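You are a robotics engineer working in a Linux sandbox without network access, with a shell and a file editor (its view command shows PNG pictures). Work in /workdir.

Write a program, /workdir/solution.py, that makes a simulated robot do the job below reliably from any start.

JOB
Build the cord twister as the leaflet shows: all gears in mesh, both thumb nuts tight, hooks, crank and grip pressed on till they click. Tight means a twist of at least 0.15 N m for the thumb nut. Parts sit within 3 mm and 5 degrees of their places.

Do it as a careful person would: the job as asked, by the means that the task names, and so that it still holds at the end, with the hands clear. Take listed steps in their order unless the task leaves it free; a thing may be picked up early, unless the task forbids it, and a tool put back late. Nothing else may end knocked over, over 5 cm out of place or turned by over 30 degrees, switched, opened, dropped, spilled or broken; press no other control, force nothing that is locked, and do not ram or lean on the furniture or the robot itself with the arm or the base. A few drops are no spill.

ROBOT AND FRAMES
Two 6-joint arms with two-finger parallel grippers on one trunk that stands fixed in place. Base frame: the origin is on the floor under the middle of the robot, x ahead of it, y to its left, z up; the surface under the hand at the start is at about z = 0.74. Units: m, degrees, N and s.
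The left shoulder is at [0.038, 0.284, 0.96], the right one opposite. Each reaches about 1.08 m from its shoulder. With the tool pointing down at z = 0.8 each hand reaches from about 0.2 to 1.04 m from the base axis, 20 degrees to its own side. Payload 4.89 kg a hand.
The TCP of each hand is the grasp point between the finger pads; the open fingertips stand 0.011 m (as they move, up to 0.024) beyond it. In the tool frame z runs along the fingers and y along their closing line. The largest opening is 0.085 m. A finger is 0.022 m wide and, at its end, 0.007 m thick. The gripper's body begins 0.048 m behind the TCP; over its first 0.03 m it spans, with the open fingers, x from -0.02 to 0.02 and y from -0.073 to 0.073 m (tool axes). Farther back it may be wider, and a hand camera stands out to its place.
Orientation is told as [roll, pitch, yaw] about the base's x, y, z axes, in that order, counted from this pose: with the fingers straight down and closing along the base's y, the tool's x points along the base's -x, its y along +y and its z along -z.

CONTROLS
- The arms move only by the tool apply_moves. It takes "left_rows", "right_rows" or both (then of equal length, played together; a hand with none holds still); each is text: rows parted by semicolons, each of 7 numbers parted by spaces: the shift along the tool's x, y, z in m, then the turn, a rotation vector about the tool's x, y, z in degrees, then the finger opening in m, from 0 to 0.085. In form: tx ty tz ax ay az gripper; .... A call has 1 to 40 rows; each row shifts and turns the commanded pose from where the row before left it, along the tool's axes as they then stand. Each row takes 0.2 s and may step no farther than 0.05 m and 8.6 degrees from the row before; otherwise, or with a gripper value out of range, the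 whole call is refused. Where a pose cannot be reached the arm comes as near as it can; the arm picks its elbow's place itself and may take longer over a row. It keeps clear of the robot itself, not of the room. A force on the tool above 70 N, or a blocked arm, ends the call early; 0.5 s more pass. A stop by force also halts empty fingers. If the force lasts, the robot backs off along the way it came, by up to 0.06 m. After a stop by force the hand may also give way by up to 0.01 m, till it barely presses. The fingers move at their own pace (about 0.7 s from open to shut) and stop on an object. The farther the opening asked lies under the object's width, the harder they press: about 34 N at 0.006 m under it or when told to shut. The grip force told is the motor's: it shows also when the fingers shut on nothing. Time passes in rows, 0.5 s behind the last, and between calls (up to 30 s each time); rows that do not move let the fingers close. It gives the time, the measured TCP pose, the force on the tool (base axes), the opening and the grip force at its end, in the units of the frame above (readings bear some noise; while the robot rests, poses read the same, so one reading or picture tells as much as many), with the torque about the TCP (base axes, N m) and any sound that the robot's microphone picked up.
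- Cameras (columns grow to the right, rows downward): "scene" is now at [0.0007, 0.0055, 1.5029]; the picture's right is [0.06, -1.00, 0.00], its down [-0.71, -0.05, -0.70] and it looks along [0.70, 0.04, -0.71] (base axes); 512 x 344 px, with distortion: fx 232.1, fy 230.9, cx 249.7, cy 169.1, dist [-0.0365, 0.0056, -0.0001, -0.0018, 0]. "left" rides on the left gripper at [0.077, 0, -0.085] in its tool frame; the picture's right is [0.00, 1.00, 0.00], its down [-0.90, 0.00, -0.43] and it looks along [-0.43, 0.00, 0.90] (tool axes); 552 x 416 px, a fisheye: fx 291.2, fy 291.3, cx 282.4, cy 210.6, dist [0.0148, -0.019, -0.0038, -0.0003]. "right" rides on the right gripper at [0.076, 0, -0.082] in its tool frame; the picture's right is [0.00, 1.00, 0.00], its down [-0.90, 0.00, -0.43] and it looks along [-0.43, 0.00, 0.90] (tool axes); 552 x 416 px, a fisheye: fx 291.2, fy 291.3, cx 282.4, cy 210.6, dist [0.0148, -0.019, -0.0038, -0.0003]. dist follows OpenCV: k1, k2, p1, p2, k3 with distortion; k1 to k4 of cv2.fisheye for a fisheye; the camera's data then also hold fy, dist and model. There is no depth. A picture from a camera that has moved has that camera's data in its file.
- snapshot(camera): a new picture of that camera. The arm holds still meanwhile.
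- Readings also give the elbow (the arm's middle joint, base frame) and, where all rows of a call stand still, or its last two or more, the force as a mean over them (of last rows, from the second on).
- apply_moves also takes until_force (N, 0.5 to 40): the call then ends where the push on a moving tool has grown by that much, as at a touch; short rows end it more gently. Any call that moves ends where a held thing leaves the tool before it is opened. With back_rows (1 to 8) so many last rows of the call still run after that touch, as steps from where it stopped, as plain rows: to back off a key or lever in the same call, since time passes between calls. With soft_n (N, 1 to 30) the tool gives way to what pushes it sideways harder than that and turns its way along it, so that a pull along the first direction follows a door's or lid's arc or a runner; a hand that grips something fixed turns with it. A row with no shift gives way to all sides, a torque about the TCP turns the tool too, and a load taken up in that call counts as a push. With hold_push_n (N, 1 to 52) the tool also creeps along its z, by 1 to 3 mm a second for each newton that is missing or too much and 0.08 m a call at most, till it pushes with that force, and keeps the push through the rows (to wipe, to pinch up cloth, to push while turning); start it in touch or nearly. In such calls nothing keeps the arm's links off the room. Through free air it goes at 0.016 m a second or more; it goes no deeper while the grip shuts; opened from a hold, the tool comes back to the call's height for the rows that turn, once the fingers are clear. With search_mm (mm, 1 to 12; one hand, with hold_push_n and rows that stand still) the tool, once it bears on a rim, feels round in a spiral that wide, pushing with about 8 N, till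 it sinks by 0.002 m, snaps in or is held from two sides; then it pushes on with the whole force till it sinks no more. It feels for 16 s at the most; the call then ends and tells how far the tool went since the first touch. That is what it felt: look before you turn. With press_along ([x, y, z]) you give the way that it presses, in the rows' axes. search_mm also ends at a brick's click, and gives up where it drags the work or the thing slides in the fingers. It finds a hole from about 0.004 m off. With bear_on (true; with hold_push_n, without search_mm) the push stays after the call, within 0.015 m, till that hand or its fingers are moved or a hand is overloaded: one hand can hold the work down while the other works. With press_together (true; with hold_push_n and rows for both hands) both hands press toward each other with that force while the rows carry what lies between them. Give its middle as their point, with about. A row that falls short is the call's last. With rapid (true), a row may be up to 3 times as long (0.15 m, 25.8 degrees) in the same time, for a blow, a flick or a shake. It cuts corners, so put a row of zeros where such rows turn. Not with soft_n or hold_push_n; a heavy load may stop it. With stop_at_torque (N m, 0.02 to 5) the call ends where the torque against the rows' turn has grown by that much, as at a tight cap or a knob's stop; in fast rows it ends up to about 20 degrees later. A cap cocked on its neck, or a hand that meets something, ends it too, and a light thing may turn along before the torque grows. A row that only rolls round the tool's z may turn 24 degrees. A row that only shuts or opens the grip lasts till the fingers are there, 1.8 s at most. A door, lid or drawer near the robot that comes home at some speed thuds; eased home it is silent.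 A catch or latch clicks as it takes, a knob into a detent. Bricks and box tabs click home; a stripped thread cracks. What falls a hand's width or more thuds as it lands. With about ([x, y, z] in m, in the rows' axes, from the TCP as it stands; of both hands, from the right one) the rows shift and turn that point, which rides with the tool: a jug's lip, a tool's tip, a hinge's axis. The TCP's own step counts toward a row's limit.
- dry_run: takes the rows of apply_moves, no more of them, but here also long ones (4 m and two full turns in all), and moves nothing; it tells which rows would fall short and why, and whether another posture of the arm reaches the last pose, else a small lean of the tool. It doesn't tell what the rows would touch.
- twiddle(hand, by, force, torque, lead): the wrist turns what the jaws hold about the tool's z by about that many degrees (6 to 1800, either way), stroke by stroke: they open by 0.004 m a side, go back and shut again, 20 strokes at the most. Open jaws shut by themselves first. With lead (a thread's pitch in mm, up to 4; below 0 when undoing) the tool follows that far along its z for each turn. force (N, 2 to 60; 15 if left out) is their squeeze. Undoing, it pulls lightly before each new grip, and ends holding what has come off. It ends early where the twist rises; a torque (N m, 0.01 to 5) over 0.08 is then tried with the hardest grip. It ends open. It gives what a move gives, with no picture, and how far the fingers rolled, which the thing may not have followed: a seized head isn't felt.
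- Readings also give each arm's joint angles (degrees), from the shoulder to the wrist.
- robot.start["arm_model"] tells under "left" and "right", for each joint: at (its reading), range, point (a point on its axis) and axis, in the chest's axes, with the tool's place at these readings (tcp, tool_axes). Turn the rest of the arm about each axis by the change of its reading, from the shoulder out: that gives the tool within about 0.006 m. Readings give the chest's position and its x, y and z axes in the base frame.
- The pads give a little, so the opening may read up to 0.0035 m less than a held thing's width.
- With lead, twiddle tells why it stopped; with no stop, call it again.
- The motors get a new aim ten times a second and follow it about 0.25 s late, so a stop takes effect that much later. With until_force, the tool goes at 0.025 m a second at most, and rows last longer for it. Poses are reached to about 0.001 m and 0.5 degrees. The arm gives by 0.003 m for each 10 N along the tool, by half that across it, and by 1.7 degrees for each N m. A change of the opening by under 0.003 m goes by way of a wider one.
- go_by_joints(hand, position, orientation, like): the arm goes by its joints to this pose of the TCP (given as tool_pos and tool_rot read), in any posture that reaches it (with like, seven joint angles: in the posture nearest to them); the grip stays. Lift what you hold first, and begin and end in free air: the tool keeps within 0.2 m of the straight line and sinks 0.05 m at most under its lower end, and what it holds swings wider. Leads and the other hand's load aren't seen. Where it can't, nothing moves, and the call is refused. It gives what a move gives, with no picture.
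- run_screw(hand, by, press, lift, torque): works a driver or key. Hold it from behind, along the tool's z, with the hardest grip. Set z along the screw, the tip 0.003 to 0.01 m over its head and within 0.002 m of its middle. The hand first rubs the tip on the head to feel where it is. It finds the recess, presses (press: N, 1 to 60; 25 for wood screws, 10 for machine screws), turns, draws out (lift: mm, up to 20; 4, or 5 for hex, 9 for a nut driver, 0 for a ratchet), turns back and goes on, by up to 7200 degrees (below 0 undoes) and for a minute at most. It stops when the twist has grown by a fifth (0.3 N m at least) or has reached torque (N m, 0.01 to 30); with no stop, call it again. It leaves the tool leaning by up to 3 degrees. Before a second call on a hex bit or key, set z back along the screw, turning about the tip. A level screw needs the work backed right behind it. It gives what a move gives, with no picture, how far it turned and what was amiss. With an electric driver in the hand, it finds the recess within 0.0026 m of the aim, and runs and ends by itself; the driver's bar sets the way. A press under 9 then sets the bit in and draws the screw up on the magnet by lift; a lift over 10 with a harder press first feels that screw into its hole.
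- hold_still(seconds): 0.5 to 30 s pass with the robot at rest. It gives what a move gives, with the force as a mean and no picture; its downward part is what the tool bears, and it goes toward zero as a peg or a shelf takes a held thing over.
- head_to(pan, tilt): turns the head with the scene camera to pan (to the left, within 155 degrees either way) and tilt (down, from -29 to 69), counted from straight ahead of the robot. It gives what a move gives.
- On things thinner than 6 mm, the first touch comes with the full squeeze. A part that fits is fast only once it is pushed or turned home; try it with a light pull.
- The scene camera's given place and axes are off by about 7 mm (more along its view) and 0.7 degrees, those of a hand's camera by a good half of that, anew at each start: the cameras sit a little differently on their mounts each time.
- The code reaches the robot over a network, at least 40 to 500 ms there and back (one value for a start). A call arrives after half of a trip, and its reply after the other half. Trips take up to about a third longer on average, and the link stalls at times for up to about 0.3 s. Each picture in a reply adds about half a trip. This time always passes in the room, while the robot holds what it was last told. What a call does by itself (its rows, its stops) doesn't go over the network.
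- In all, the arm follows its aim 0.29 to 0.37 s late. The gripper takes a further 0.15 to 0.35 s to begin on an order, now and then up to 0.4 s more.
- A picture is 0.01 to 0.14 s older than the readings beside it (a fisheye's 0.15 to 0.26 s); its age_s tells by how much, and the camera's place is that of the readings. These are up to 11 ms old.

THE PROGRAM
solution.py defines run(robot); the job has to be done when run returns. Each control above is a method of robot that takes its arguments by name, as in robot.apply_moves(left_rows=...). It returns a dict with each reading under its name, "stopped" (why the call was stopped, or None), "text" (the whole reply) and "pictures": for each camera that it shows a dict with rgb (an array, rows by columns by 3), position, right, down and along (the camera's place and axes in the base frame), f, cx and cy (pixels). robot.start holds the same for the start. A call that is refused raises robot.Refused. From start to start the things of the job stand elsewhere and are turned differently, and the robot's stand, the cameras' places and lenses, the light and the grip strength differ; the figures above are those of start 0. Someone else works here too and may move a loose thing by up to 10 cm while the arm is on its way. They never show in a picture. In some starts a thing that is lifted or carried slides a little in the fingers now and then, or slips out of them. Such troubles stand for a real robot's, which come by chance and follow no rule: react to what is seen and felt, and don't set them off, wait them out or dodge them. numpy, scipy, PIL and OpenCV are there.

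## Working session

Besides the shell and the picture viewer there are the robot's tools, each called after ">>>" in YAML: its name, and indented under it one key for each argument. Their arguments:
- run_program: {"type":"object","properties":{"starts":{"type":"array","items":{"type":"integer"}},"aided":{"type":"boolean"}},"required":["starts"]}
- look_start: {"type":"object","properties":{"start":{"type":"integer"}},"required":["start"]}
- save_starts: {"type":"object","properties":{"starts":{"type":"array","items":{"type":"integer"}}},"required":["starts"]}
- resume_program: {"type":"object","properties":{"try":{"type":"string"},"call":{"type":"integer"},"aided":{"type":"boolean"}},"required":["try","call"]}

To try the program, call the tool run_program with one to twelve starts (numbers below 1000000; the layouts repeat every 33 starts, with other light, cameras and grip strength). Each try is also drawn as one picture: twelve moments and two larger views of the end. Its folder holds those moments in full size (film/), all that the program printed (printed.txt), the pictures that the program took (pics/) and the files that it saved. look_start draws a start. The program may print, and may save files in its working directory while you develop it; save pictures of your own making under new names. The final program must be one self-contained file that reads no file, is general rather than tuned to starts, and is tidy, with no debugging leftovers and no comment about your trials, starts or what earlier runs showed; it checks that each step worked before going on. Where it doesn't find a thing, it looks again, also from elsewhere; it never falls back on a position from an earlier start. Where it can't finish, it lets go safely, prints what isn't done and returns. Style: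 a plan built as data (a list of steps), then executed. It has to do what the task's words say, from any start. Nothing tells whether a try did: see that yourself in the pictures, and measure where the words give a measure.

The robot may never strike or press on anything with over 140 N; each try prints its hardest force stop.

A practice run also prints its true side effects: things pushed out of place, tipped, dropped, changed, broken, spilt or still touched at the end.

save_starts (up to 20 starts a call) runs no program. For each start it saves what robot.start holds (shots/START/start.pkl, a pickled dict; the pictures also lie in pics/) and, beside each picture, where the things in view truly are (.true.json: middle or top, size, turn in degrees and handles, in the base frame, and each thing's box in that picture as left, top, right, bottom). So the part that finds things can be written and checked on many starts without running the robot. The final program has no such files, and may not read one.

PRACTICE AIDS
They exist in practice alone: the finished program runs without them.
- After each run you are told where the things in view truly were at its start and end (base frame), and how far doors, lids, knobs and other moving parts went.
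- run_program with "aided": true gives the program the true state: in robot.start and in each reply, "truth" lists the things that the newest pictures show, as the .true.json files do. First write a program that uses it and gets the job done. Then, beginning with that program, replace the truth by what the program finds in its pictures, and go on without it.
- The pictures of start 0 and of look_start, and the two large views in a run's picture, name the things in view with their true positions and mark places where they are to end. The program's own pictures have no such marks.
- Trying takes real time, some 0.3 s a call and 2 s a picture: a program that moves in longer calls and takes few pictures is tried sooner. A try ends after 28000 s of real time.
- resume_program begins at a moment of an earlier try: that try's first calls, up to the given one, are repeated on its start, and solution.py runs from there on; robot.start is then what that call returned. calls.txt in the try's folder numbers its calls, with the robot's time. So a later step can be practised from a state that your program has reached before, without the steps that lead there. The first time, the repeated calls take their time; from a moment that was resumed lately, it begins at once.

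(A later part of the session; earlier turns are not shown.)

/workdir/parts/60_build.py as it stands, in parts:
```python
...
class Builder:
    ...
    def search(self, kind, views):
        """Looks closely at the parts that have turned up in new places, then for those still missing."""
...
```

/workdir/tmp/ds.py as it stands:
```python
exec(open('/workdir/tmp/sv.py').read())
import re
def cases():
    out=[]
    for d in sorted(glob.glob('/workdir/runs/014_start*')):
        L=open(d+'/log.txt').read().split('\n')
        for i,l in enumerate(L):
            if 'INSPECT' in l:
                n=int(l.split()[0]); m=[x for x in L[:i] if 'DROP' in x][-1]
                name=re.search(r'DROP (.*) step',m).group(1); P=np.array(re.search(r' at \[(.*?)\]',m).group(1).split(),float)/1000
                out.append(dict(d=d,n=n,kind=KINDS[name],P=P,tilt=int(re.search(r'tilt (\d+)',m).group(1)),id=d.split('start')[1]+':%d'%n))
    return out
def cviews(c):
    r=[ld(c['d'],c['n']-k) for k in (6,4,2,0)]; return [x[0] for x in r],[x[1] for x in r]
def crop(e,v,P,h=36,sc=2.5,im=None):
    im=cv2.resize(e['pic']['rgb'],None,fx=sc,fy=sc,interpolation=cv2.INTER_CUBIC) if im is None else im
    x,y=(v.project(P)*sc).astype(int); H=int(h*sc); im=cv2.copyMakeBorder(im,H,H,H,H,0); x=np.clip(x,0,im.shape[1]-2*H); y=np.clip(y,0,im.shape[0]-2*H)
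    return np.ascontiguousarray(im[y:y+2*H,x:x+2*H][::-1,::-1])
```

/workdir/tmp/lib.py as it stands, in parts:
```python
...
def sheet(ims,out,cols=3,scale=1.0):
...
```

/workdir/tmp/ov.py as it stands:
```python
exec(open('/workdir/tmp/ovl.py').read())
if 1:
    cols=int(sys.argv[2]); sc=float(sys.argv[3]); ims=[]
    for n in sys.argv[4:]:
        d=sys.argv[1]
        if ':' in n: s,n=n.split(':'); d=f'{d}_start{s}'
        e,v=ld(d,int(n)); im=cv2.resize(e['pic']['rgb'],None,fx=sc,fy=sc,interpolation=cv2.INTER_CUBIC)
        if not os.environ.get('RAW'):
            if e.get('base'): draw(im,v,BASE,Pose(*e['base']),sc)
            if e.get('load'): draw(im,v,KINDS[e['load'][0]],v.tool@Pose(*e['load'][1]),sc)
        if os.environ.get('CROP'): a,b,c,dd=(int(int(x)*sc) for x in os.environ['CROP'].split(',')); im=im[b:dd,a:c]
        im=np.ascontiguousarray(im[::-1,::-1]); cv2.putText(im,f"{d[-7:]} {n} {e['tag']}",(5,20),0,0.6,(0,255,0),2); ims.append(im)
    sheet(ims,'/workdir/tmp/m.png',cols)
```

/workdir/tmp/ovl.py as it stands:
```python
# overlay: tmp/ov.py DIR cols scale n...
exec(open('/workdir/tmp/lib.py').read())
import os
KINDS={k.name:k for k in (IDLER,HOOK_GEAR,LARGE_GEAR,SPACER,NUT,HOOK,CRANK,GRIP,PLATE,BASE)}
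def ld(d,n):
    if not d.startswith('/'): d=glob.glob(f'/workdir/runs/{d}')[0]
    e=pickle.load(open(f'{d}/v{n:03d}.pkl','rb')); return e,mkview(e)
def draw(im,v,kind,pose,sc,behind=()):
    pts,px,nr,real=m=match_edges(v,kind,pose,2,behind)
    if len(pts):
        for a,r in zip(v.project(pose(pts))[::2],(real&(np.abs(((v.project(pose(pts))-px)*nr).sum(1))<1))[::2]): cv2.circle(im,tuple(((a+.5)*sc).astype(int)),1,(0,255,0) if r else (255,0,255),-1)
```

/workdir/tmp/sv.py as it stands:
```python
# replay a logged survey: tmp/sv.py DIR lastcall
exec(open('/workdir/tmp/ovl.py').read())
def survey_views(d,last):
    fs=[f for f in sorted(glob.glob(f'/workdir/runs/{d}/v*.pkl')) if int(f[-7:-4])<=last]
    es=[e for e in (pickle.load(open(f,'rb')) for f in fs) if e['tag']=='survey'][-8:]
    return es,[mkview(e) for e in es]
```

>>> run_program:
  starts: [0,5,8,11]
  aided: true

```text
start 0: the program ran to its end; ended at 2255 s after 884 calls; force stops 0; side effects: none; picture: runs/015_start0/film.png
truly, at the start (base frame, m): twister base middle [0.778, -0.05, 0.766], turned -90.0 degrees; idler gear middle [0.625, -0.071, 0.751], turned -89.0 degrees; large gear middle [0.764, 0.203, 0.755], turned -148.0 degrees; hook gear middle [0.679, 0.322, 0.755], turned -61.0 degrees; hook gear middle [0.651, 0.41, 0.755], turned 126.0 degrees; hook gear middle [0.642, 0.251, 0.755], turned 79.0 degrees; hook gear middle [0.76, 0.35, 0.755], turned -83.0 degrees; spacer middle [0.877, -0.082, 0.745], turned -123.0 degrees; spacer middle [0.824, -0.404, 0.745], turned 31.0 degrees; cross plate middle [0.912, 0.259, 0.76], turned -94.0 degrees; thumb nut middle [0.736, -0.347, 0.747], turned 175.0 degrees; thumb nut middle [0.796, -0.313, 0.747],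 turned -22.0 degrees; cord hook middle [0.745, 0.127, 0.759], turned 96.0 degrees; cord hook middle [0.642, -0.216, 0.759], turned -179.0 degrees; cord hook middle [0.77, -0.243, 0.759], turned 151.0 degrees; crank middle [0.917, -0.239, 0.75], turned -26.0 degrees
truly, at the end (base frame, m): twister base middle [0.777, -0.051, 0.766], turned -90.0 degrees; idler gear middle [0.777, -0.076, 0.773], turned -93.0 degrees; large gear middle [0.777, 0.005, 0.777], turned -172.0 degrees; hook gear middle [0.777, -0.112, 0.777], turned -132.0 degrees; hook gear middle [0.741, -0.076, 0.777], turned -71.0 degrees; hook gear middle [0.777, -0.04, 0.777], turned 108.0 degrees; hook gear middle [0.813, -0.075, 0.777], turned -101.0 degrees; cross plate middle [0.777, -0.051, 0.775], turned -90.0 degrees; thumb nut middle [0.777, 0.056, 0.786], turned -180.0 degrees; thumb nut middle [0.777, -0.158, 0.786], turned 170.0 degrees; cord hook middle [0.813, -0.075, 0.804], turned 164.0 degrees; cord hook middle [0.777, -0.112, 0.804], turned 135.0 degrees; cord hook middle [0.741, -0.076, 0.804], turned 129.0 degrees; cord hook middle [0.777, -0.04, 0.804], turned 166.0 degrees; crank middle [0.777, -0.005, 0.795], turned -90.0 degrees; crank grip middle [0.777, -0.02, 0.81], turned 56.0 degrees
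hook gear: the hook gear slipped from the fingers
large gear: the large gear slipped from the fingers
spacer: the spacer slipped from the fingers
cross plate: the cross plate slipped from the fingers
thumb nut: the thumb nut slipped from the fingers
cord hook: the cord hook slipped from the fingers
crank: the crank slipped from the fingers
crank grip: the crank grip slipped from the fingers
The cord twister is built.

start 5: the program ran to its end; ended at 2118 s after 712 calls; force stops 0; side effects: none; picture: runs/015_start5/film.png
truly, at the start (base frame, m): twister base middle [0.827, -0.17, 0.766], turned 162.0 degrees; idler gear middle [0.592, 0.273, 0.751], turned -159.0 degrees; large gear middle [0.698, 0.015, 0.755], turned -89.0 degrees; hook gear middle [0.742, 0.325, 0.755], turned -13.0 degrees; hook gear middle [0.703, 0.138, 0.755], turned -100.0 degrees; hook gear middle [0.626, -0.093, 0.755], turned 137.0 degrees; hook gear middle [0.801, 0.107, 0.755], turned -13.0 degrees; spacer middle [0.615, -0.249, 0.745], turned 147.0 degrees; spacer middle [0.844, -0.329, 0.745], turned -128.0 degrees; cross plate middle [0.932, 0.15, 0.76], turned -89.0 degrees; thumb nut middle [0.773, -0.332, 0.747], turned 95.0 degrees; thumb nut middle [0.855, -0.632, 0.747], turned 5.0 degrees; cord hook middle [0.813, -0.414, 0.759], turned -112.0 degrees; cord hook middle [0.749, -0.62, 0.759], turned 1.0 degrees; cord hook middle [0.721, -0.445, 0.759], turned 1.0 degrees; cord hook middle [0.665, -0.584, 0.759], turned 168.0 degrees
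truly, at the end (base frame, m): twister base middle [0.825, -0.17, 0.766], turned 162.0 degrees; idler gear middle [0.802, -0.162, 0.773], turned 166.0 degrees; large gear middle [0.878, -0.188, 0.777], turned -136.0 degrees; hook gear middle [0.813, -0.128, 0.777], turned 22.0 degrees; hook gear middle [0.767, -0.151, 0.777], turned 22.0 degrees; hook gear middle [0.836, -0.174, 0.777], turned 142.0 degrees; hook gear middle [0.79, -0.197, 0.777], turned -159.0 degrees; cross plate middle [0.825, -0.17, 0.775], turned 162.0 degrees; thumb nut middle [0.927, -0.204, 0.786], turned 78.0 degrees; thumb nut middle [0.724, -0.137, 0.786], turned -3.0 degrees; cord hook middle [0.836, -0.174, 0.804], turned -84.0 degrees; cord hook middle [0.813, -0.128, 0.804], turned 20.0 degrees; cord hook middle [0.767, -0.151, 0.804], turned 25.0 degrees; cord hook middle [0.79, -0.197, 0.804], turned -168.0 degrees; crank middle [0.868, -0.184, 0.795], turned 161.0 degrees; crank grip middle [0.855, -0.179, 0.81], turned 131.0 degrees
hook gear: the hook gear slipped from the fingers
hook gear: the hook gear slipped from the fingers
hook gear: the hook gear is not where it was
large gear: the large gear slipped from the fingers
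cross plate: the cross plate slipped from the fingers
cord hook: the cord hook slipped from the fingers
crank: the crank slipped from the fingers
The cord twister is built.

start 8: the program ran to its end; ended at 2325 s after 910 calls; force stops 0; side effects: none; picture: runs/015_start8/film.png
truly, at the start (base frame, m): twister base middle [0.844, -0.059, 0.766], turned -96.0 degrees; idler gear middle [0.612, -0.098, 0.751], turned 142.0 degrees; large gear middle [0.624, 0.109, 0.755], turned 168.0 degrees; hook gear middle [0.708, 0.137, 0.755], turned 146.0 degrees; hook gear middle [0.795, 0.295, 0.755], turned 151.0 degrees; hook gear middle [0.661, 0.257, 0.755], turned -36.0 degrees; hook gear middle [0.697, 0.395, 0.755], turned 145.0 degrees; spacer middle [0.747, -0.351, 0.745], turned 44.0 degrees; spacer middle [0.708, -0.115, 0.745], turned 153.0 degrees; cross plate middle [0.919, 0.255, 0.76], turned -89.0 degrees; thumb nut middle [0.714, -0.042, 0.747], turned -176.0 degrees; thumb nut middle [0.73, -0.558, 0.747], turned 126.0 degrees; cord hook middle [0.681, -0.368, 0.759], turned -18.0 degrees; cord hook middle [0.939, -0.362, 0.759], turned 110.0 degrees; cord hook middle [0.832, -0.404, 0.759], turned -5.0 degrees; cord hook middle [0.997, -0.188, 0.759], turned -56.0 degrees
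truly, at the end (base frame, m): twister base middle [0.843, -0.059, 0.766], turned -96.0 degrees; idler gear middle [0.84, -0.084, 0.773], turned 138.0 degrees; large gear middle [0.849, -0.003, 0.777], turned -101.0 degrees; hook gear middle [0.844, -0.048, 0.777], turned -165.0 degrees; hook gear middle [0.876, -0.088, 0.777], turned 105.0 degrees; hook gear middle [0.836, -0.119, 0.777], turned -165.0 degrees; hook gear middle [0.804, -0.08, 0.777], turned -46.0 degrees; cross plate middle [0.843, -0.059, 0.775], turned -97.0 degrees; thumb nut middle [0.855, 0.048, 0.786], turned 140.0 degrees; thumb nut middle [0.831, -0.165, 0.786], turned 124.0 degrees; cord hook middle [0.876, -0.088, 0.804], turned -7.0 degrees; cord hook middle [0.844, -0.048, 0.804], turned 148.0 degrees; cord hook middle [0.836, -0.119, 0.804], turned 106.0 degrees; cord hook middle [0.804, -0.08, 0.804], turned -58.0 degrees; crank middle [0.847, -0.014, 0.795], turned -98.0 degrees; crank grip middle [0.845, -0.028, 0.81], turned -98.0 degrees
idler gear: the idler gear slipped from the fingers
hook gear: the hook gear slipped from the fingers
hook gear: the hook gear slipped from the fingers
hook gear: the hook gear slipped from the fingers
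thumb nut: the thumb nut slipped from the fingers
thumb nut: the thumb nut slipped from the fingers
cord hook: the cord hook slipped from the fingers
cord hook: the cord hook slipped from the fingers
crank: the crank slipped from the fingers
crank grip: the crank grip slipped from the fingers
The cord twister is built.

start 11: the program ran to its end; ended at 3476 s after 1483 calls; force stops 0; side effects: wt grip on the floor; picture: runs/015_start11/film.png
truly, at the start (base frame, m): twister base middle [0.778, -0.189, 0.766], turned -81.0 degrees; idler gear middle [0.594, -0.316, 0.751], turned -105.0 degrees; large gear middle [0.921, -0.221, 0.755], turned 165.0 degrees; hook gear middle [0.796, 0.062, 0.755], turned 97.0 degrees; hook gear middle [0.638, 0.231, 0.755], turned -102.0 degrees; hook gear middle [0.645, -0.09, 0.755], turned -12.0 degrees; hook gear middle [0.705, 0.257, 0.755], turned 15.0 degrees; spacer middle [0.726, -0.434, 0.745], turned 25.0 degrees; spacer middle [0.644, -0.165, 0.745], turned -85.0 degrees; cross plate middle [0.948, 0.099, 0.76], turned -93.0 degrees; thumb nut middle [0.883, -0.492, 0.747], turned 137.0 degrees; thumb nut middle [0.823, -0.388, 0.747], turned 115.0 degrees; cord hook middle [0.73, -0.67, 0.759], turned -146.0 degrees; cord hook middle [0.922, -0.338, 0.759], turned -67.0 degrees; cord hook middle [0.658, -0.396, 0.759], turned -134.0 degrees; cord hook middle [0.77, -0.43, 0.759], turned -118.0 degrees
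truly, at the end (base frame, m): twister base middle [0.777, -0.189, 0.766], turned -81.0 degrees; idler gear middle [0.781, -0.213, 0.773], turned -96.0 degrees; large gear middle [0.768, -0.133, 0.777], turned -151.0 degrees; hook gear middle [0.775, -0.178, 0.777], turned 39.0 degrees; hook gear middle [0.745, -0.219, 0.777], turned -170.0 degrees; cross plate middle [0.777, -0.188, 0.775], turned -81.0 degrees; thumb nut middle [0.76, -0.083, 0.786], turned 137.0 degrees; thumb nut middle [0.794, -0.294, 0.786], turned 159.0 degrees; cord hook middle [0.745, -0.219, 0.804], turned -109.0 degrees; cord hook middle [0.775, -0.178, 0.804], turned 155.0 degrees; crank middle [0.769, -0.144, 0.795], turned -80.0 degrees
hook gear: the hook gear slipped from the fingers
hook gear: the hook gear slipped from the fingers
hook gear: the hook gear slipped from the fingers
hook gear: the hook gear is not where it was
spacer: the spacer slipped from the fingers
thumb nut: the thumb nut slipped from the fingers
cord hook: the cord hook slipped from the fingers
crank: the crank slipped from the fingers
crank: the fingers met something over the crank
crank: the fingers met something over the crank
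crank: the fingers met something over the crank
crank: the fingers met something over the crank
crank: the fingers met something over the crank
crank: the fingers met something over the crank
crank grip: the crank grip slipped from the fingers
crank grip: no crank grip is seen within reach
crank grip: no crank grip is seen within reach
crank grip: no crank grip is seen within reach
crank grip: no crank grip is seen within reach
crank grip: no crank grip is seen within reach
crank grip: no crank grip is seen within reach
crank grip: no crank grip is seen within reach
crank grip: no crank grip is seen within reach
crank grip: no crank grip is seen within reach
Not fitted: crank grip
```

```bash
cd /workdir/runs; for s in 0 5 8 11; do echo "=== $s"; grep -E "SABOTAGE|INSPECT|TROUBLE|REFUSED|short|Traceback" 015_start$s/log.txt | cut -c1-170; done
```

```text
=== 0
  87  164 SABOTAGE hook gear row 7
  89  169 TROUBLE the hook gear slipped from the fingers
 120  234   INSPECT hook gear [702.  226.1 740. ] -> q 0.93 tilt 0 z 1 ('TRUE tilt', 0, 'err', array([-0.5,  0.3,  0.5]))
 176  360 SABOTAGE large gear row 12
 178  366 TROUBLE the large gear slipped from the fingers
 207  426   INSPECT large gear [772.  14. 786.] -> q 0.96 tilt 162 z 10 ('TRUE tilt', 18, 'err', array([  3.4,  -6.4, -20.5]))
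 226  486   INSPECT large gear [ 679.6 -449.9  740. ] -> q 0.96 tilt 141 z 1 ('TRUE tilt', 141, 'err', array([0.2, 0.1, 0.9]))
 245  547   INSPECT large gear [ 689.9 -459.9  740. ] -> q 0.94 tilt 0 z 1 ('TRUE tilt', 0, 'err', array([ 0.1, -0.4,  0.9]))
 267  604 SABOTAGE spacer row 7
 269  609 TROUBLE the spacer slipped from the fingers
 298  675   INSPECT spacer [876.7 -26.4 740. ] -> q 1.00 tilt 180 z -0 ('TRUE tilt', 0, 'err', array([-0. , -0.4, -0.4]))
 309  698   INSPECT cord hook [ 924.8 -121.7  740. ] -> q 0.95 tilt 0 z -0 ('TRUE tilt', 0, 'err', array([ 0.1,  0.1, -0.6]))
 331  761   INSPECT spacer [780.2 210.7 740. ] -> q 1.00 tilt 0 z -0 ('TRUE tilt', 0, 'err', array([-0.5,  0.3, -0.3]))
 374  845 SABOTAGE cross plate row 8
 376  850 TROUBLE the cross plate slipped from the fingers
 407  913   INSPECT cross plate [867.6  55.3 756. ] -> q 0.56 tilt 0 z 21 ('TRUE tilt', 0, 'err', array([ 24.9, -24.4,  -0.3]))
 416  952   INSPECT cross plate [833.2  77.6 770. ] -> q 0.97 tilt 0 z 21 ('TRUE tilt', 0, 'err', array([-0.2,  0.5, -0.4]))
 435 1002   INSPECT cross plate [730.2 290.6 740. ] -> q 1.00 tilt 0 z -0 ('TRUE tilt', 0, 'err', array([ 0.4, -0.1, -0.4]))
 459 1052 SABOTAGE thumb nut row 7
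 461 1057 TROUBLE the thumb nut slipped from the fingers
 492 1111   INSPECT thumb nut [ 794.  -238.1  740. ] -> q 0.79 tilt 180 z 1 ('TRUE tilt', 180, 'err', array([-0.4,  0. ,  0.9]))
 511 1160   INSPECT thumb nut [ 810.8 -409.7  740. ] -> q 0.97 tilt 180 z 1 ('TRUE tilt', 180, 'err', array([-0.4, -0.5,  0.9]))
 530 1212   INSPECT thumb nut [ 810.3 -409.8  740. ] -> q 0.96 tilt 89 z 1 ('TRUE tilt', 90, 'err', array([ 0.2, -0.4,  0.9]))
 549 1258   INSPECT thumb nut [ 810.2 -420.4  740. ] -> q 0.89 tilt 0 z 0 ('TRUE tilt', 0, 'err', array([ 0.2, -0.2,  0.4]))
 621 1698 SABOTAGE cord hook row 6
 623 1703 TROUBLE the cord hook slipped from the fingers
 654 1759   INSPECT cord hook [ 654. -172.  756.] -> q 0.87 tilt 89 z 1 ('TRUE tilt', 90, 'err', array([-0. ,  0.7,  0.5]))
 676 1820   INSPECT cord hook [660.8 170.4 740. ] -> q 0.92 tilt 0 z -1 ('TRUE tilt', 0, 'err', array([-0.6, -0.3, -1. ]))
 745 1954 SABOTAGE crank row 11
 747 1960 TROUBLE the crank slipped from the fingers
 776 2008   INSPECT crank [921.3 -53.4 740. ] -> q 0.68 tilt 0 z -1 ('TRUE tilt', 0, 'err', array([ 0.3, -0.6, -0.6]))
 811 2102 SABOTAGE crank grip row 11
 813 2108 TROUBLE the crank grip slipped from the fingers
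 842 2158   INSPECT crank grip [682. 104. 740.] -> q 1.00 tilt 94 z -0 ('TRUE tilt', 93, 'err', array([-0.4,  0.4, -0.6]))
 865 2218   INSPECT crank grip [639.9  61.  740. ] -> q 0.98 tilt 0 z -0 ('TRUE tilt', 0, 'err', array([-0.2,  0.3,  0.3]))
=== 5
 133  300 SABOTAGE hook gear row 8
 135  306 TROUBLE the hook gear slipped from the fingers
 166  382   INSPECT hook gear [766.8 201.6 740. ] -> q 0.92 tilt 0 z 1 ('TRUE tilt', 0, 'err', array([-0.1, -0.4,  0.8]))
 172  419 TROUBLE the hook gear slipped from the fingers
 203  496   INSPECT hook gear [787.8 115.5 740. ] -> q 0.93 tilt 0 z 1 ('TRUE tilt', 0, 'err', array([-0.5,  0.4,  0.8]))
 208  524 TROUBLE the hook gear is not where it was
 237  597   INSPECT hook gear [853.7 112.9 740. ] -> q 0.90 tilt 0 z 1 ('TRUE tilt', 0, 'err', array([ 0.2, -0.4,  0.6]))
 272  698 SABOTAGE large gear row 5
 274  704 TROUBLE the large gear slipped from the fingers
 303  776   INSPECT large gear [703.1  18.2 740. ] -> q 0.96 tilt 0 z 1 ('TRUE tilt', 0, 'err', array([ 0.1, -0.5,  0.6]))
 363  924 SABOTAGE cross plate row 8
 365  930 TROUBLE the cross plate slipped from the fingers
 396 1004   INSPECT cross plate [854.4  66.8 756. ] -> q 0.99 tilt 9 z 0 ('TRUE tilt', 9, 'err', array([ 0.4,  0.4, -0.2]))
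 415 1063   INSPECT cross plate [750.1 119.8 740. ] -> q 1.00 tilt 0 z 0 ('TRUE tilt', 0, 'err', array([0.3, 0.2, 0.4]))
 523 1612 SABOTAGE cord hook row 11
 525 1619 TROUBLE the cord hook slipped from the fingers
 556 1682   INSPECT cord hook [ 722.4 -367.1  740. ] -> q 0.92 tilt 89 z 0 ('TRUE tilt', 90, 'err', array([-0.1,  0.1, -0. ]))
 575 1743   INSPECT cord hook [ 729.9 -349.9  740. ] -> q 0.93 tilt 0 z -1 ('TRUE tilt', 0, 'err', array([ 0.4,  0.4, -1.2]))
 615 1838 TROUBLE the crank slipped from the fingers
 646 1905   INSPECT crank [ 876. -396.  740.] -> q 0.87 tilt 90 z -0 ('TRUE tilt', 90, 'err', array([ 0.3,  0.3, -0.4]))
 665 1984   INSPECT crank [ 809.9 -390.1  740. ] -> q 0.90 tilt 0 z -0 ('TRUE tilt', 0, 'err', array([ 0.1, -0.2, -0.3]))
=== 8
  55  114   INSPECT spacer [ 746. -350.  740.] -> q 1.00 tilt 0 z 0 ('TRUE tilt', 0, 'err', array([-0.3,  0.3, -0.1]))
  60  128 SABOTAGE idler gear row 5
  62  133 TROUBLE the idler gear slipped from the fingers
  93  201   INSPECT idler gear [670.3 -81.1 740. ] -> q 0.96 tilt 0 z 0 ('TRUE tilt', 0, 'err', array([0. , 0.4, 0.5]))
 115  257 SABOTAGE hook gear row 6
 117  262 TROUBLE the hook gear slipped from the fingers
 146  326   INSPECT hook gear [759.2  67.2 740. ] -> q 0.93 tilt 0 z 0 ('TRUE tilt', 0, 'err', array([-0.1,  0. ,  0.4]))
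 170  390 SABOTAGE hook gear row 9
 172  396 TROUBLE the hook gear slipped from the fingers
 201  461   INSPECT hook gear [730.7  42.6 740. ] -> q 0.93 tilt 0 z 0 ('TRUE tilt', 0, 'err', array([ 0.4, -0.1,  0.4]))
 227  529 SABOTAGE hook gear row 5
 229  534 TROUBLE the hook gear slipped from the fingers
 260  605   INSPECT hook gear [779.6 246.5 740. ] -> q 0.93 tilt 0 z 1 ('TRUE tilt', 0, 'err', array([ 0.3, -0. ,  0.6]))
 401  912 SABOTAGE thumb nut row 7
 403  917 TROUBLE the thumb nut slipped from the fingers
 432  972   INSPECT thumb nut [804.  36. 756.] -> q 0.98 tilt 180 z 22 ('TRUE tilt', 180, 'err', array([ 0.2, -0.1, -0.1]))
 451 1021   INSPECT thumb nut [689.9  -9.8 740. ] -> q 0.98 tilt 180 z 1 ('TRUE tilt', 180, 'err', array([-0.4,  0.3,  0.1]))
 472 1078   INSPECT thumb nut [670.2 -20.4 740. ] -> q 0.95 tilt 90 z -0 ('TRUE tilt', 90, 'err', array([ 0. , -0.6, -0.6]))
 493 1129   INSPECT thumb nut [690.9 -29.6 740. ] -> q 0.91 tilt 0 z -1 ('TRUE tilt', 0, 'err', array([-0.4, -0.3, -0.7]))
 527 1350 SABOTAGE thumb nut row 8
 529 1356 TROUBLE the thumb nut slipped from the fingers
 560 1410   INSPECT thumb nut [ 773.4 -392.3  740. ] -> q 0.92 tilt 0 z -0 ('TRUE tilt', 0, 'err', array([-0.3,  0.3, -0.2]))
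 590 1622 SABOTAGE cord hook row 7
 592 1627 TROUBLE the cord hook slipped from the fingers
 623 1681   INSPECT cord hook [ 908.8 -239.8  740. ] -> q 0.93 tilt 0 z -1 ('TRUE tilt', 0, 'err', array([-0.5, -0.3, -1.3]))
 645 1726 SABOTAGE cord hook row 6
 647 1731 TROUBLE the cord hook slipped from the fingers
 678 1789   INSPECT cord hook [ 822. -442.  756.] -> q 0.93 tilt 91 z 0 ('TRUE tilt', 90, 'err', array([ 0. ,  0.6, -0.2]))
 697 1840   INSPECT cord hook [ 810.3 -410.2  740. ] -> q 0.94 tilt 0 z -1 ('TRUE tilt', 0, 'err', array([-0.1, -0.3, -1.2]))
 764 1968 SABOTAGE crank row 10
 766 1975 TROUBLE the crank slipped from the fingers
 797 2032   INSPECT crank [ 878. -128.  770.] -> q 0.91 tilt 88 z 22 ('TRUE tilt', 90, 'err', array([-0.1,  0.1,  0.2]))
 817 2106   INSPECT crank [ 799.9 -280.   740. ] -> q 0.91 tilt 0 z -0 ('TRUE tilt', 0, 'err', array([-0.5,  0.3, -0.1]))
 839 2176 SABOTAGE crank grip row 12
 841 2182 TROUBLE the crank grip slipped from the fingers
 872 2237   INSPECT crank grip [ 842. -300.  740.] -> q 0.98 tilt 93 z -0 None
 891 2286   INSPECT crank grip [ 800.7 -300.2  740. ] -> q 0.99 tilt 0 z -0 None
=== 11
  86  162 TROUBLE the hook gear slipped from the fingers
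 115  223   INSPECT hook gear [796.4  61.8 740. ] -> q 0.94 tilt 0 z 1 ('TRUE tilt', 0, 'err', array([0.6, 0.1, 0.9]))
 139  286 SABOTAGE hook gear row 10
 141  291 TROUBLE the hook gear slipped from the fingers
 170  356   INSPECT hook gear [736.7  -9.5 740. ] -> q 0.93 tilt 0 z 1 ('TRUE tilt', 0, 'err', array([0. , 0.4, 0.7]))
 197  422 TROUBLE the hook gear slipped from the fingers
 226  482   INSPECT hook gear [666.1  20.1 740. ] -> q 0.93 tilt 0 z 0 ('TRUE tilt', 0, 'err', array([-0.3, -0.1,  0.4]))
 229  504 TROUBLE the hook gear is not where it was
 258  570   INSPECT hook gear [707.9  -8.  740. ] -> q 0.93 tilt 0 z 1 ('TRUE tilt', 0, 'err', array([-0.4, -0.1,  0.8]))
 316  694 SABOTAGE spacer row 5
 318  698 TROUBLE the spacer slipped from the fingers
 349  757   INSPECT spacer [ 762.8 -377.8  740. ] -> q 1.00 tilt 0 z 0 ('TRUE tilt', 180, 'err', array([ 0.1,  0.4, -0.1]))
 403  869 SABOTAGE thumb nut row 6
 405  874 TROUBLE the thumb nut slipped from the fingers
 436  930   INSPECT thumb nut [ 814.1 -353.2  740. ] -> q 0.91 tilt 180 z 1 ('TRUE tilt', 180, 'err', array([-0.4, -0.6,  0.1]))
 455  979   INSPECT thumb nut [ 660.3 -610.1  740. ] -> q 0.97 tilt 89 z 0 ('TRUE tilt', 90, 'err', array([ 0.2, -0.5, -0.1]))
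 474 1025   INSPECT thumb nut [ 660.6 -610.4  740. ] -> q 0.90 tilt 0 z -0 ('TRUE tilt', 0, 'err', array([ 0.4, -0.3, -0.3]))
 529 1451 SABOTAGE cord hook row 8
 531 1456 TROUBLE the cord hook slipped from the fingers
 562 1512   INSPECT cord hook [ 774. -196.  770.] -> q 0.24 tilt 0 z 23 ('TRUE tilt', 0, 'err', array([-51.9,  61.8,   0.7]))
 571 1533   INSPECT cord hook [ 770. -158.  770.] -> q 0.35 tilt 0 z 20 ('TRUE tilt', 0, 'err', array([-62. ,  65.7,  -2.1]))
 580 1554   INSPECT cord hook [ 790. -230.  770.] -> q 0.29 tilt 0 z 23 ('TRUE tilt', 0, 'err', array([-19.2,   7.7,   0.3]))
 589 1575   INSPECT cord hook [ 842. -222.  740.] -> q 0.83 tilt 0 z 21 ('TRUE tilt', 0, 'err', array([-0.1, -0.3, -1.1]))
 608 1622   INSPECT cord hook [670.2  20.1 740. ] -> q 0.93 tilt 0 z -1 ('TRUE tilt', 0, 'err', array([ 0.4,  0.6, -1.2]))
 681 1755 SABOTAGE crank row 17
 683 1762 TROUBLE the crank slipped from the fingers
 714 1811   INSPECT crank [ 708.3 -279.7  740. ] -> q 0.80 tilt 0 z -0 ('TRUE tilt', 0, 'err', array([-0.3, -0.5, -0. ]))
 718 1841 TROUBLE the fingers met something over the crank
 749 1894   INSPECT crank [ 708.4 -280.   740. ] -> q 0.86 tilt 0 z -0 ('TRUE tilt', 0, 'err', array([-0.4, -0.3, -0. ]))
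 753 1928 TROUBLE the fingers met something over the crank
 784 1981   INSPECT crank [ 708.4 -279.3  740. ] -> q 0.84 tilt 0 z -0 ('TRUE tilt', 0, 'err', array([-0.6, -0.4, -0. ]))
 788 2016 TROUBLE the fingers met something over the crank
 819 2068   INSPECT crank [ 708.4 -279.7  740. ] -> q 0.79 tilt 0 z -0 ('TRUE tilt', 0, 'err', array([-0.4, -0.4, -0.1]))
 823 2097 TROUBLE the fingers met something over the crank
 854 2149   INSPECT crank [ 708.3 -279.4  740. ] -> q 0.85 tilt 0 z -0 ('TRUE tilt', 0, 'err', array([-0.4, -0.3, -0.3]))
 858 2180 TROUBLE the fingers met something over the crank
 889 2231   INSPECT crank [ 708.2 -279.6  740. ] -> q 0.86 tilt 0 z 0 ('TRUE tilt', 0, 'err', array([-0.5, -0.4,  0.1]))
 893 2271 TROUBLE the fingers met something over the crank
 924 2324   INSPECT crank [ 708.6 -279.5  740. ] -> q 0.79 tilt 0 z -0 ('TRUE tilt', 0, 'err', array([-0.4, -0.4, -0.1]))
 957 2418 SABOTAGE crank grip row 13
 959 2424 TROUBLE the crank grip slipped from the fingers
 990 2476   INSPECT crank grip [ 752. -146.  786.] -> q 0.21 tilt 180 z -12 None
 999 2496   INSPECT crank grip [ 758. -116.  770.] -> q 0.20 tilt 180 z -6 None
1008 2516   INSPECT crank grip [ 784. -150.  786.] -> q 0.27 tilt 180 z -10 None
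1017 2536   INSPECT crank grip [ 728. -288.  740.] -> q 0.00 tilt 180 z 2 None
1017 2536 TROUBLE no crank grip is seen within reach
1048 2595   INSPECT crank grip [ 760. -144.  770.] -> q 0.20 tilt 180 z -9 None
1057 2615   INSPECT crank grip [ 770. -174.  756.] -> q 0.14 tilt 180 z 41 None
1066 2635   INSPECT crank grip [ 730. -132.  770.] -> q 0.12 tilt 180 z 44 None
1075 2656   INSPECT crank grip [ 724. -262.  740.] -> q 0.01 tilt 0 z 2 None
1075 2656 TROUBLE no crank grip is seen within reach
1106 2712   INSPECT crank grip [ 758. -204.  740.] -> q 0.02 tilt 140 z 3 None
1115 2732   INSPECT crank grip [ 792. -202.  740.] -> q 0.02 tilt 0 z 12 None
1124 2752   INSPECT crank grip [ 736. -332.  740.] -> q 0.01 tilt 0 z -0 None
1133 2772   INSPECT crank grip [ 720. -236.  740.] -> q 0.04 tilt 180 z 16 None
1133 2772 TROUBLE no crank grip is seen within reach
1164 2827   INSPECT crank grip [ 716. -210.  740.] -> q 0.08 tilt 90 z 18 None
1173 2847   INSPECT crank grip [ 720. -312.  770.] -> q 0.02 tilt 0 z 5 None
1182 2867   INSPECT crank grip [ 758. -118.  770.] -> q 0.35 tilt 89 z -7 None
1191 2887   INSPECT crank grip [ 710. -172.  740.] -> q 0.04 tilt 0 z 6 None
1191 2887 TROUBLE no crank grip is seen within reach
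1222 2944   INSPECT crank grip [ 782. -236.  740.] -> q 0.03 tilt 180 z 18 None
1231 2964   INSPECT crank grip [ 790. -126.  786.] -> q 0.17 tilt 180 z 23 None
1240 2983   INSPECT crank grip [ 808. -156.  740.] -> q 0.11 tilt 180 z 9 None
1249 3003   INSPECT crank grip [ 760. -144.  770.] -> q 0.18 tilt 180 z -10 None
1249 3003 TROUBLE no crank grip is seen within reach
1280 3059   INSPECT crank grip [ 760. -204.  740.] -> q 0.02 tilt 0 z -1 None
1289 3079   INSPECT crank grip [ 780. -102.  756.] -> q 0.12 tilt 180 z 23 None
1298 3099   INSPECT crank grip [ 792. -202.  740.] -> q 0.02 tilt 180 z 10 None
1307 3119   INSPECT crank grip [ 742. -356.  786.] -> q 0.00 tilt 180 z -2 None
1307 3119 TROUBLE no crank grip is seen within reach
1338 3176   INSPECT crank grip [ 784. -150.  786.] -> q 0.25 tilt 180 z -12 None
1347 3196   INSPECT crank grip [ 762. -328.  756.] -> q 0.00 tilt 180 z 2 None
1356 3215   INSPECT crank grip [ 706. -146.  740.] -> q 0.05 tilt 180 z 44 None
1365 3236   INSPECT crank grip [ 760. -250.  786.] -> q 0.01 tilt 180 z 6 None
1365 3236 TROUBLE no crank grip is seen within reach
1396 3295   INSPECT crank grip [ 778. -306.  786.] -> q 0.00 tilt 180 z 6 None
1405 3315   INSPECT crank grip [ 766. -168.  756.] -> q 0.14 tilt 180 z 40 None
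1414 3335   INSPECT crank grip [ 700. -122.  740.] -> q 0.01 tilt 180 z 3 None
1423 3355   INSPECT crank grip [ 838. -154.  756.] -> q 0.00 tilt 180 z 4 None
1423 3355 TROUBLE no crank grip is seen within reach
1454 3411   INSPECT crank grip [ 776. -350.  786.] -> q 0.00 tilt 180 z 2 None
1463 3430   INSPECT crank grip [ 696. -194.  786.] -> q 0.00 tilt 180 z 2 None
1472 3450   INSPECT crank grip [ 744. -230.  756.] -> q 0.04 tilt 153 z 5 None
1481 3470   INSPECT crank grip [ 834. -128.  756.] -> q 0.00 tilt 180 z 4 None
1481 3470 TROUBLE no crank grip is seen within reach
```

```bash
cd /workdir/runs; awk '$1>=714 && $1<=935' 015_start11/log.txt | grep -vE "SURVEY|STEP" | cut -c1-200 | head -50; cd ../tmp; RAW=1 python3 ov.py 015_start11 3 0.9 708 710 712 714 717 927 2>&1 | tail -3; ls ../runs/015_start11 | grep -E "v7[01]|v92"
```

```text
 714 1811   INSPECT crank [ 708.3 -279.7  740. ] -> q 0.80 tilt 0 z -0 ('TRUE tilt', 0, 'err', array([-0.3, -0.5, -0. ]))
 714 1811  take right crank [ 708.8 -278.9  740. ] twist 10 lean 0 merit -42.1
 718 1841 TROUBLE the fingers met something over the crank
 749 1894   INSPECT crank [ 708.4 -280.   740. ] -> q 0.86 tilt 0 z -0 ('TRUE tilt', 0, 'err', array([-0.4, -0.3, -0. ]))
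 749 1894  take right crank [ 708.7 -278.7  740. ] twist 10 lean 0 merit -32.1
 753 1928 TROUBLE the fingers met something over the crank
 784 1981   INSPECT crank [ 708.4 -279.3  740. ] -> q 0.84 tilt 0 z -0 ('TRUE tilt', 0, 'err', array([-0.6, -0.4, -0. ]))
 784 1981  take right crank [ 708.5 -278.8  740. ] twist 10 lean 0 merit -31.3
 788 2016 TROUBLE the fingers met something over the crank
 819 2068   INSPECT crank [ 708.4 -279.7  740. ] -> q 0.79 tilt 0 z -0 ('TRUE tilt', 0, 'err', array([-0.4, -0.4, -0.1]))
 819 2068  take right crank [ 708.7 -278.8  740. ] twist 10 lean 0 merit -43.1
 823 2097 TROUBLE the fingers met something over the crank
 854 2149   INSPECT crank [ 708.3 -279.4  740. ] -> q 0.85 tilt 0 z -0 ('TRUE tilt', 0, 'err', array([-0.4, -0.3, -0.3]))
 854 2149  take right crank [ 708.6 -278.7  740. ] twist 9 lean 0 merit -33.3
 858 2180 TROUBLE the fingers met something over the crank
 889 2231   INSPECT crank [ 708.2 -279.6  740. ] -> q 0.86 tilt 0 z 0 ('TRUE tilt', 0, 'err', array([-0.5, -0.4,  0.1]))
 889 2231  take right crank [ 708.6 -278.8  740. ] twist 10 lean 0 merit -29.1
 893 2271 TROUBLE the fingers met something over the crank
 924 2324   INSPECT crank [ 708.6 -279.5  740. ] -> q 0.79 tilt 0 z -0 ('TRUE tilt', 0, 'err', array([-0.4, -0.4, -0.1]))
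 924 2324  take right crank [ 708.8 -278.8  740. ] twist 10 lean 0 merit -48.5
 929 2362     held [ -0.  -10.6  24.6] 42.5 28.6
 934 2375  let go [ 889.9 -120.2  740. ] lean 0 twist -41
 935 2377  take right crank [ 889.9 -120.2  740. ] twist 49 lean 0 merit 9.7
v701.pkl
v703.pkl
v708.pkl
v710.pkl
v712.pkl
v714.pkl
v717.pkl
v920.pkl
v922.pkl
v924.pkl
v927.pkl
```

```bash
cd /workdir/tmp; RAW=1 python3 ov.py 015_start11 3 0.9 708 710 712 714 717 927; grep -A9 -E "^#(718|928|929) " ../runs/015_start11/texts.txt | cut -c1-160
```

```text
#718 apply_moves {'right_rows': 13, 'until_force': 6}
time_s: 1841.2
right_tool_pos: [0.7067, -0.2682, 0.7804]
right_tool_rot: [-0.3, -0.1, 11.3]
right_force: [0.1, 0.2, 1.7]
right_wrist_torque: [-0.05, -0.01, 0.02]
right_width: 0.0565
right_grasp_force: 0.0
stopped in row 10 (right hand): the force on the tool changed by as much as was asked; the commanded pose now lies on the row's line, as far along as the tool g

--
#928 apply_moves {'right_rows': 13, 'until_force': 6}
time_s: 2360.1
right_tool_pos: [0.706, -0.268, 0.7642]
right_tool_rot: [0.0, 0.2, 11.8]
right_force: [-0.9, -0.1, 0.9]
right_wrist_torque: [-0.02, 0.01, -0.07]
right_width: 0.0564
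right_grasp_force: 0.2

#929 apply_moves {'right_rows': 3}
time_s: 2361.8
right_tool_pos: [0.7064, -0.2683, 0.7646]
right_tool_rot: [0.2, 0.0, 11.9]
right_force: [-2.6, 0.1, 3.2]
right_mean force: [-1.96, -0.25, 1.64]
right_wrist_torque: [-0.03, 0.03, -0.02]
right_width: 0.0425
right_grasp_force: 28.6
```

View /workdir/tmp/m.png

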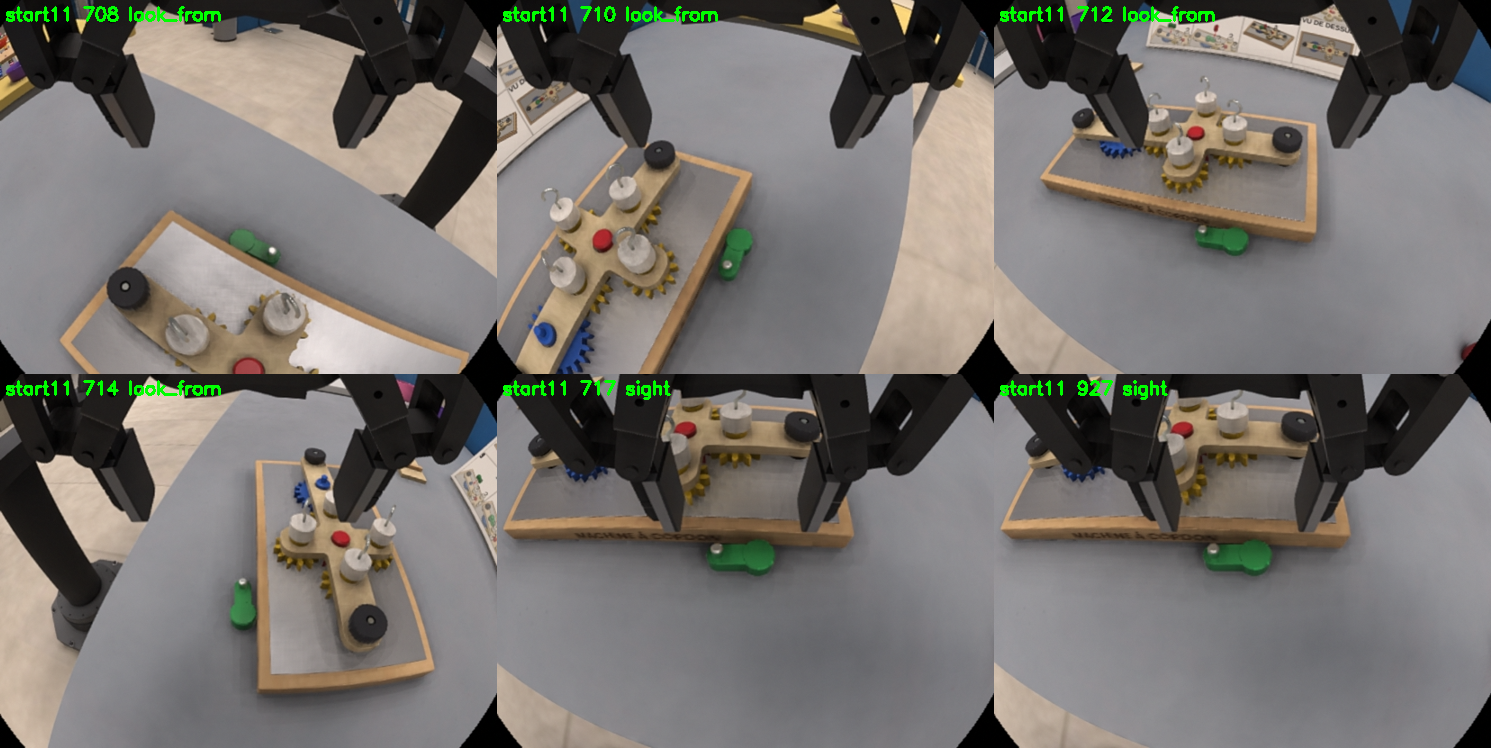

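```bash
cd /workdir/tmp; cat > ci.py <<'EOF'
# crops of the 4 inspection views ending at a call: ci.py RUN start:call ...
exec(open('/workdir/tmp/ds.py').read())
ims=[]
for a in sys.argv[2:]:
    s,n=a.split(':'); d=f'/workdir/runs/{sys.argv[1]}_start{s}'; l=[l for l in open(d+'/log.txt') if 'INSPECT' in l and l.split()[0]==n][0]
    P=np.array(re.search(r'\[(.*?)\]',l).group(1).split(),float)/1000+(0,0,.007)
    for k in (6,4,2,0): e,v=ld(d,int(n)-k); ims.append(crop(e,v,P,60,2.5))
sheet(ims,'m.png',4)
EOF
python3 ci.py 015 0:207 0:492 8:451; awk '$1>=492 && $1<=549' ../runs/015_start0/log.txt | cut -c1-200;  awk '$1>=432 && $1<=493' ../runs/015_start8/log.txt | cut -c1-200
```

```text
 492 1111   INSPECT thumb nut [ 794.  -238.1  740. ] -> q 0.79 tilt 180 z 1 ('TRUE tilt', 180, 'err', array([-0.4,  0. ,  0.9]))
 492 1111 SURVEY 7 [('b nut', 734, -347), (' hook', 769, -243), (' hook', 745, 127), (' grip', 645, -148), (' hook', 924, -122), ('crank', 907, -234), (' hook', 641, -216)]
 492 1111  take right thumb nut [ 794.6 -238.   754.9] twist 4 lean 12 merit -16.1
 496 1126     held [-7.8  0.  30.2] 25.6 33.8
 501 1142  let go [ 810.8 -409.7  738.9] lean 55 twist -55
 511 1160   INSPECT thumb nut [ 810.8 -409.7  740. ] -> q 0.97 tilt 180 z 1 ('TRUE tilt', 180, 'err', array([-0.4, -0.5,  0.9]))
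 511 1160  take right thumb nut [ 807.6 -395.5  754.9] twist -49 lean -55 merit -8.7
 515 1177     held [ 2.6 -0.  31.6] 26.0 33.5
 520 1192  let go [ 810.3 -409.8  740. ] lean 38 twist -13
 530 1212   INSPECT thumb nut [ 810.3 -409.8  740. ] -> q 0.96 tilt 89 z 1 ('TRUE tilt', 90, 'err', array([ 0.2, -0.4,  0.9]))
 530 1212  take right thumb nut [ 805.6 -411.1  753.8] twist -8 lean -25 merit 7.5
 534 1226     held [13.9  0.  27.8] 25.9 34.2
 539 1239  let go [ 810.2 -420.4  740.1] lean 38 twist -12
 549 1258   INSPECT thumb nut [ 810.2 -420.4  740. ] -> q 0.89 tilt 0 z 0 ('TRUE tilt', 0, 'err', array([ 0.2, -0.2,  0.4]))
 549 1258 STEP 9 thumb nut
 549 1258  take right thumb nut [ 734.7 -347.1  740. ] twist 0 lean 0 merit 10.0
 432  972   INSPECT thumb nut [804.  36. 756.] -> q 0.98 tilt 180 z 22 ('TRUE tilt', 180, 'err', array([ 0.2, -0.1, -0.1]))
 432  972 SURVEY 7 [(' grip', 736, -464), ('b nut', 730, -558), ('crank', 969, -245), (' hook', 937, -362), (' hook', 996, -189), (' hook', 681, -367), (' hook', 832, -404)]
 432  972  take right thumb nut [802.2  36.9 775.9] twist 133 lean 0 merit -14.9
 436  984     held [-12.2   0.   28.2] 26.0 40.9
 441  998  let go [689.9  -9.8 740.6] lean 55 twist 56
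 451 1021   INSPECT thumb nut [689.9  -9.8 740. ] -> q 0.98 tilt 180 z 1 ('TRUE tilt', 180, 'err', array([-0.4,  0.3,  0.1]))
 451 1021  take left thumb nut [691.6 -20.7 754.1] twist -80 lean -55 merit -8.9
 457 1041     held [ 2.6 -0.  31.6] 25.8 41.1
 462 1058  let go [670.2 -20.4 739. ] lean 38 twist 13
 472 1078   INSPECT thumb nut [670.2 -20.4 740. ] -> q 0.95 tilt 90 z -0 ('TRUE tilt', 90, 'err', array([ 0. , -0.6, -0.6]))
 472 1078  take right thumb nut [666.3 -20.7 752.4] twist -31 lean -38 merit 9.5
 478 1095     held [ 8.7 -0.  27.9] 25.8 41.1
 483 1109  let go [690.9 -29.6 740. ] lean 38 twist -12
 493 1129   INSPECT thumb nut [690.9 -29.6 740. ] -> q 0.91 tilt 0 z -1 ('TRUE tilt', 0, 'err', array([-0.4, -0.3, -0.7]))
 493 1129 STEP 9 thumb nut
 493 1129  take left thumb nut [686.6 -30.3 740. ] twist 0 lean 0 merit 10.0
```

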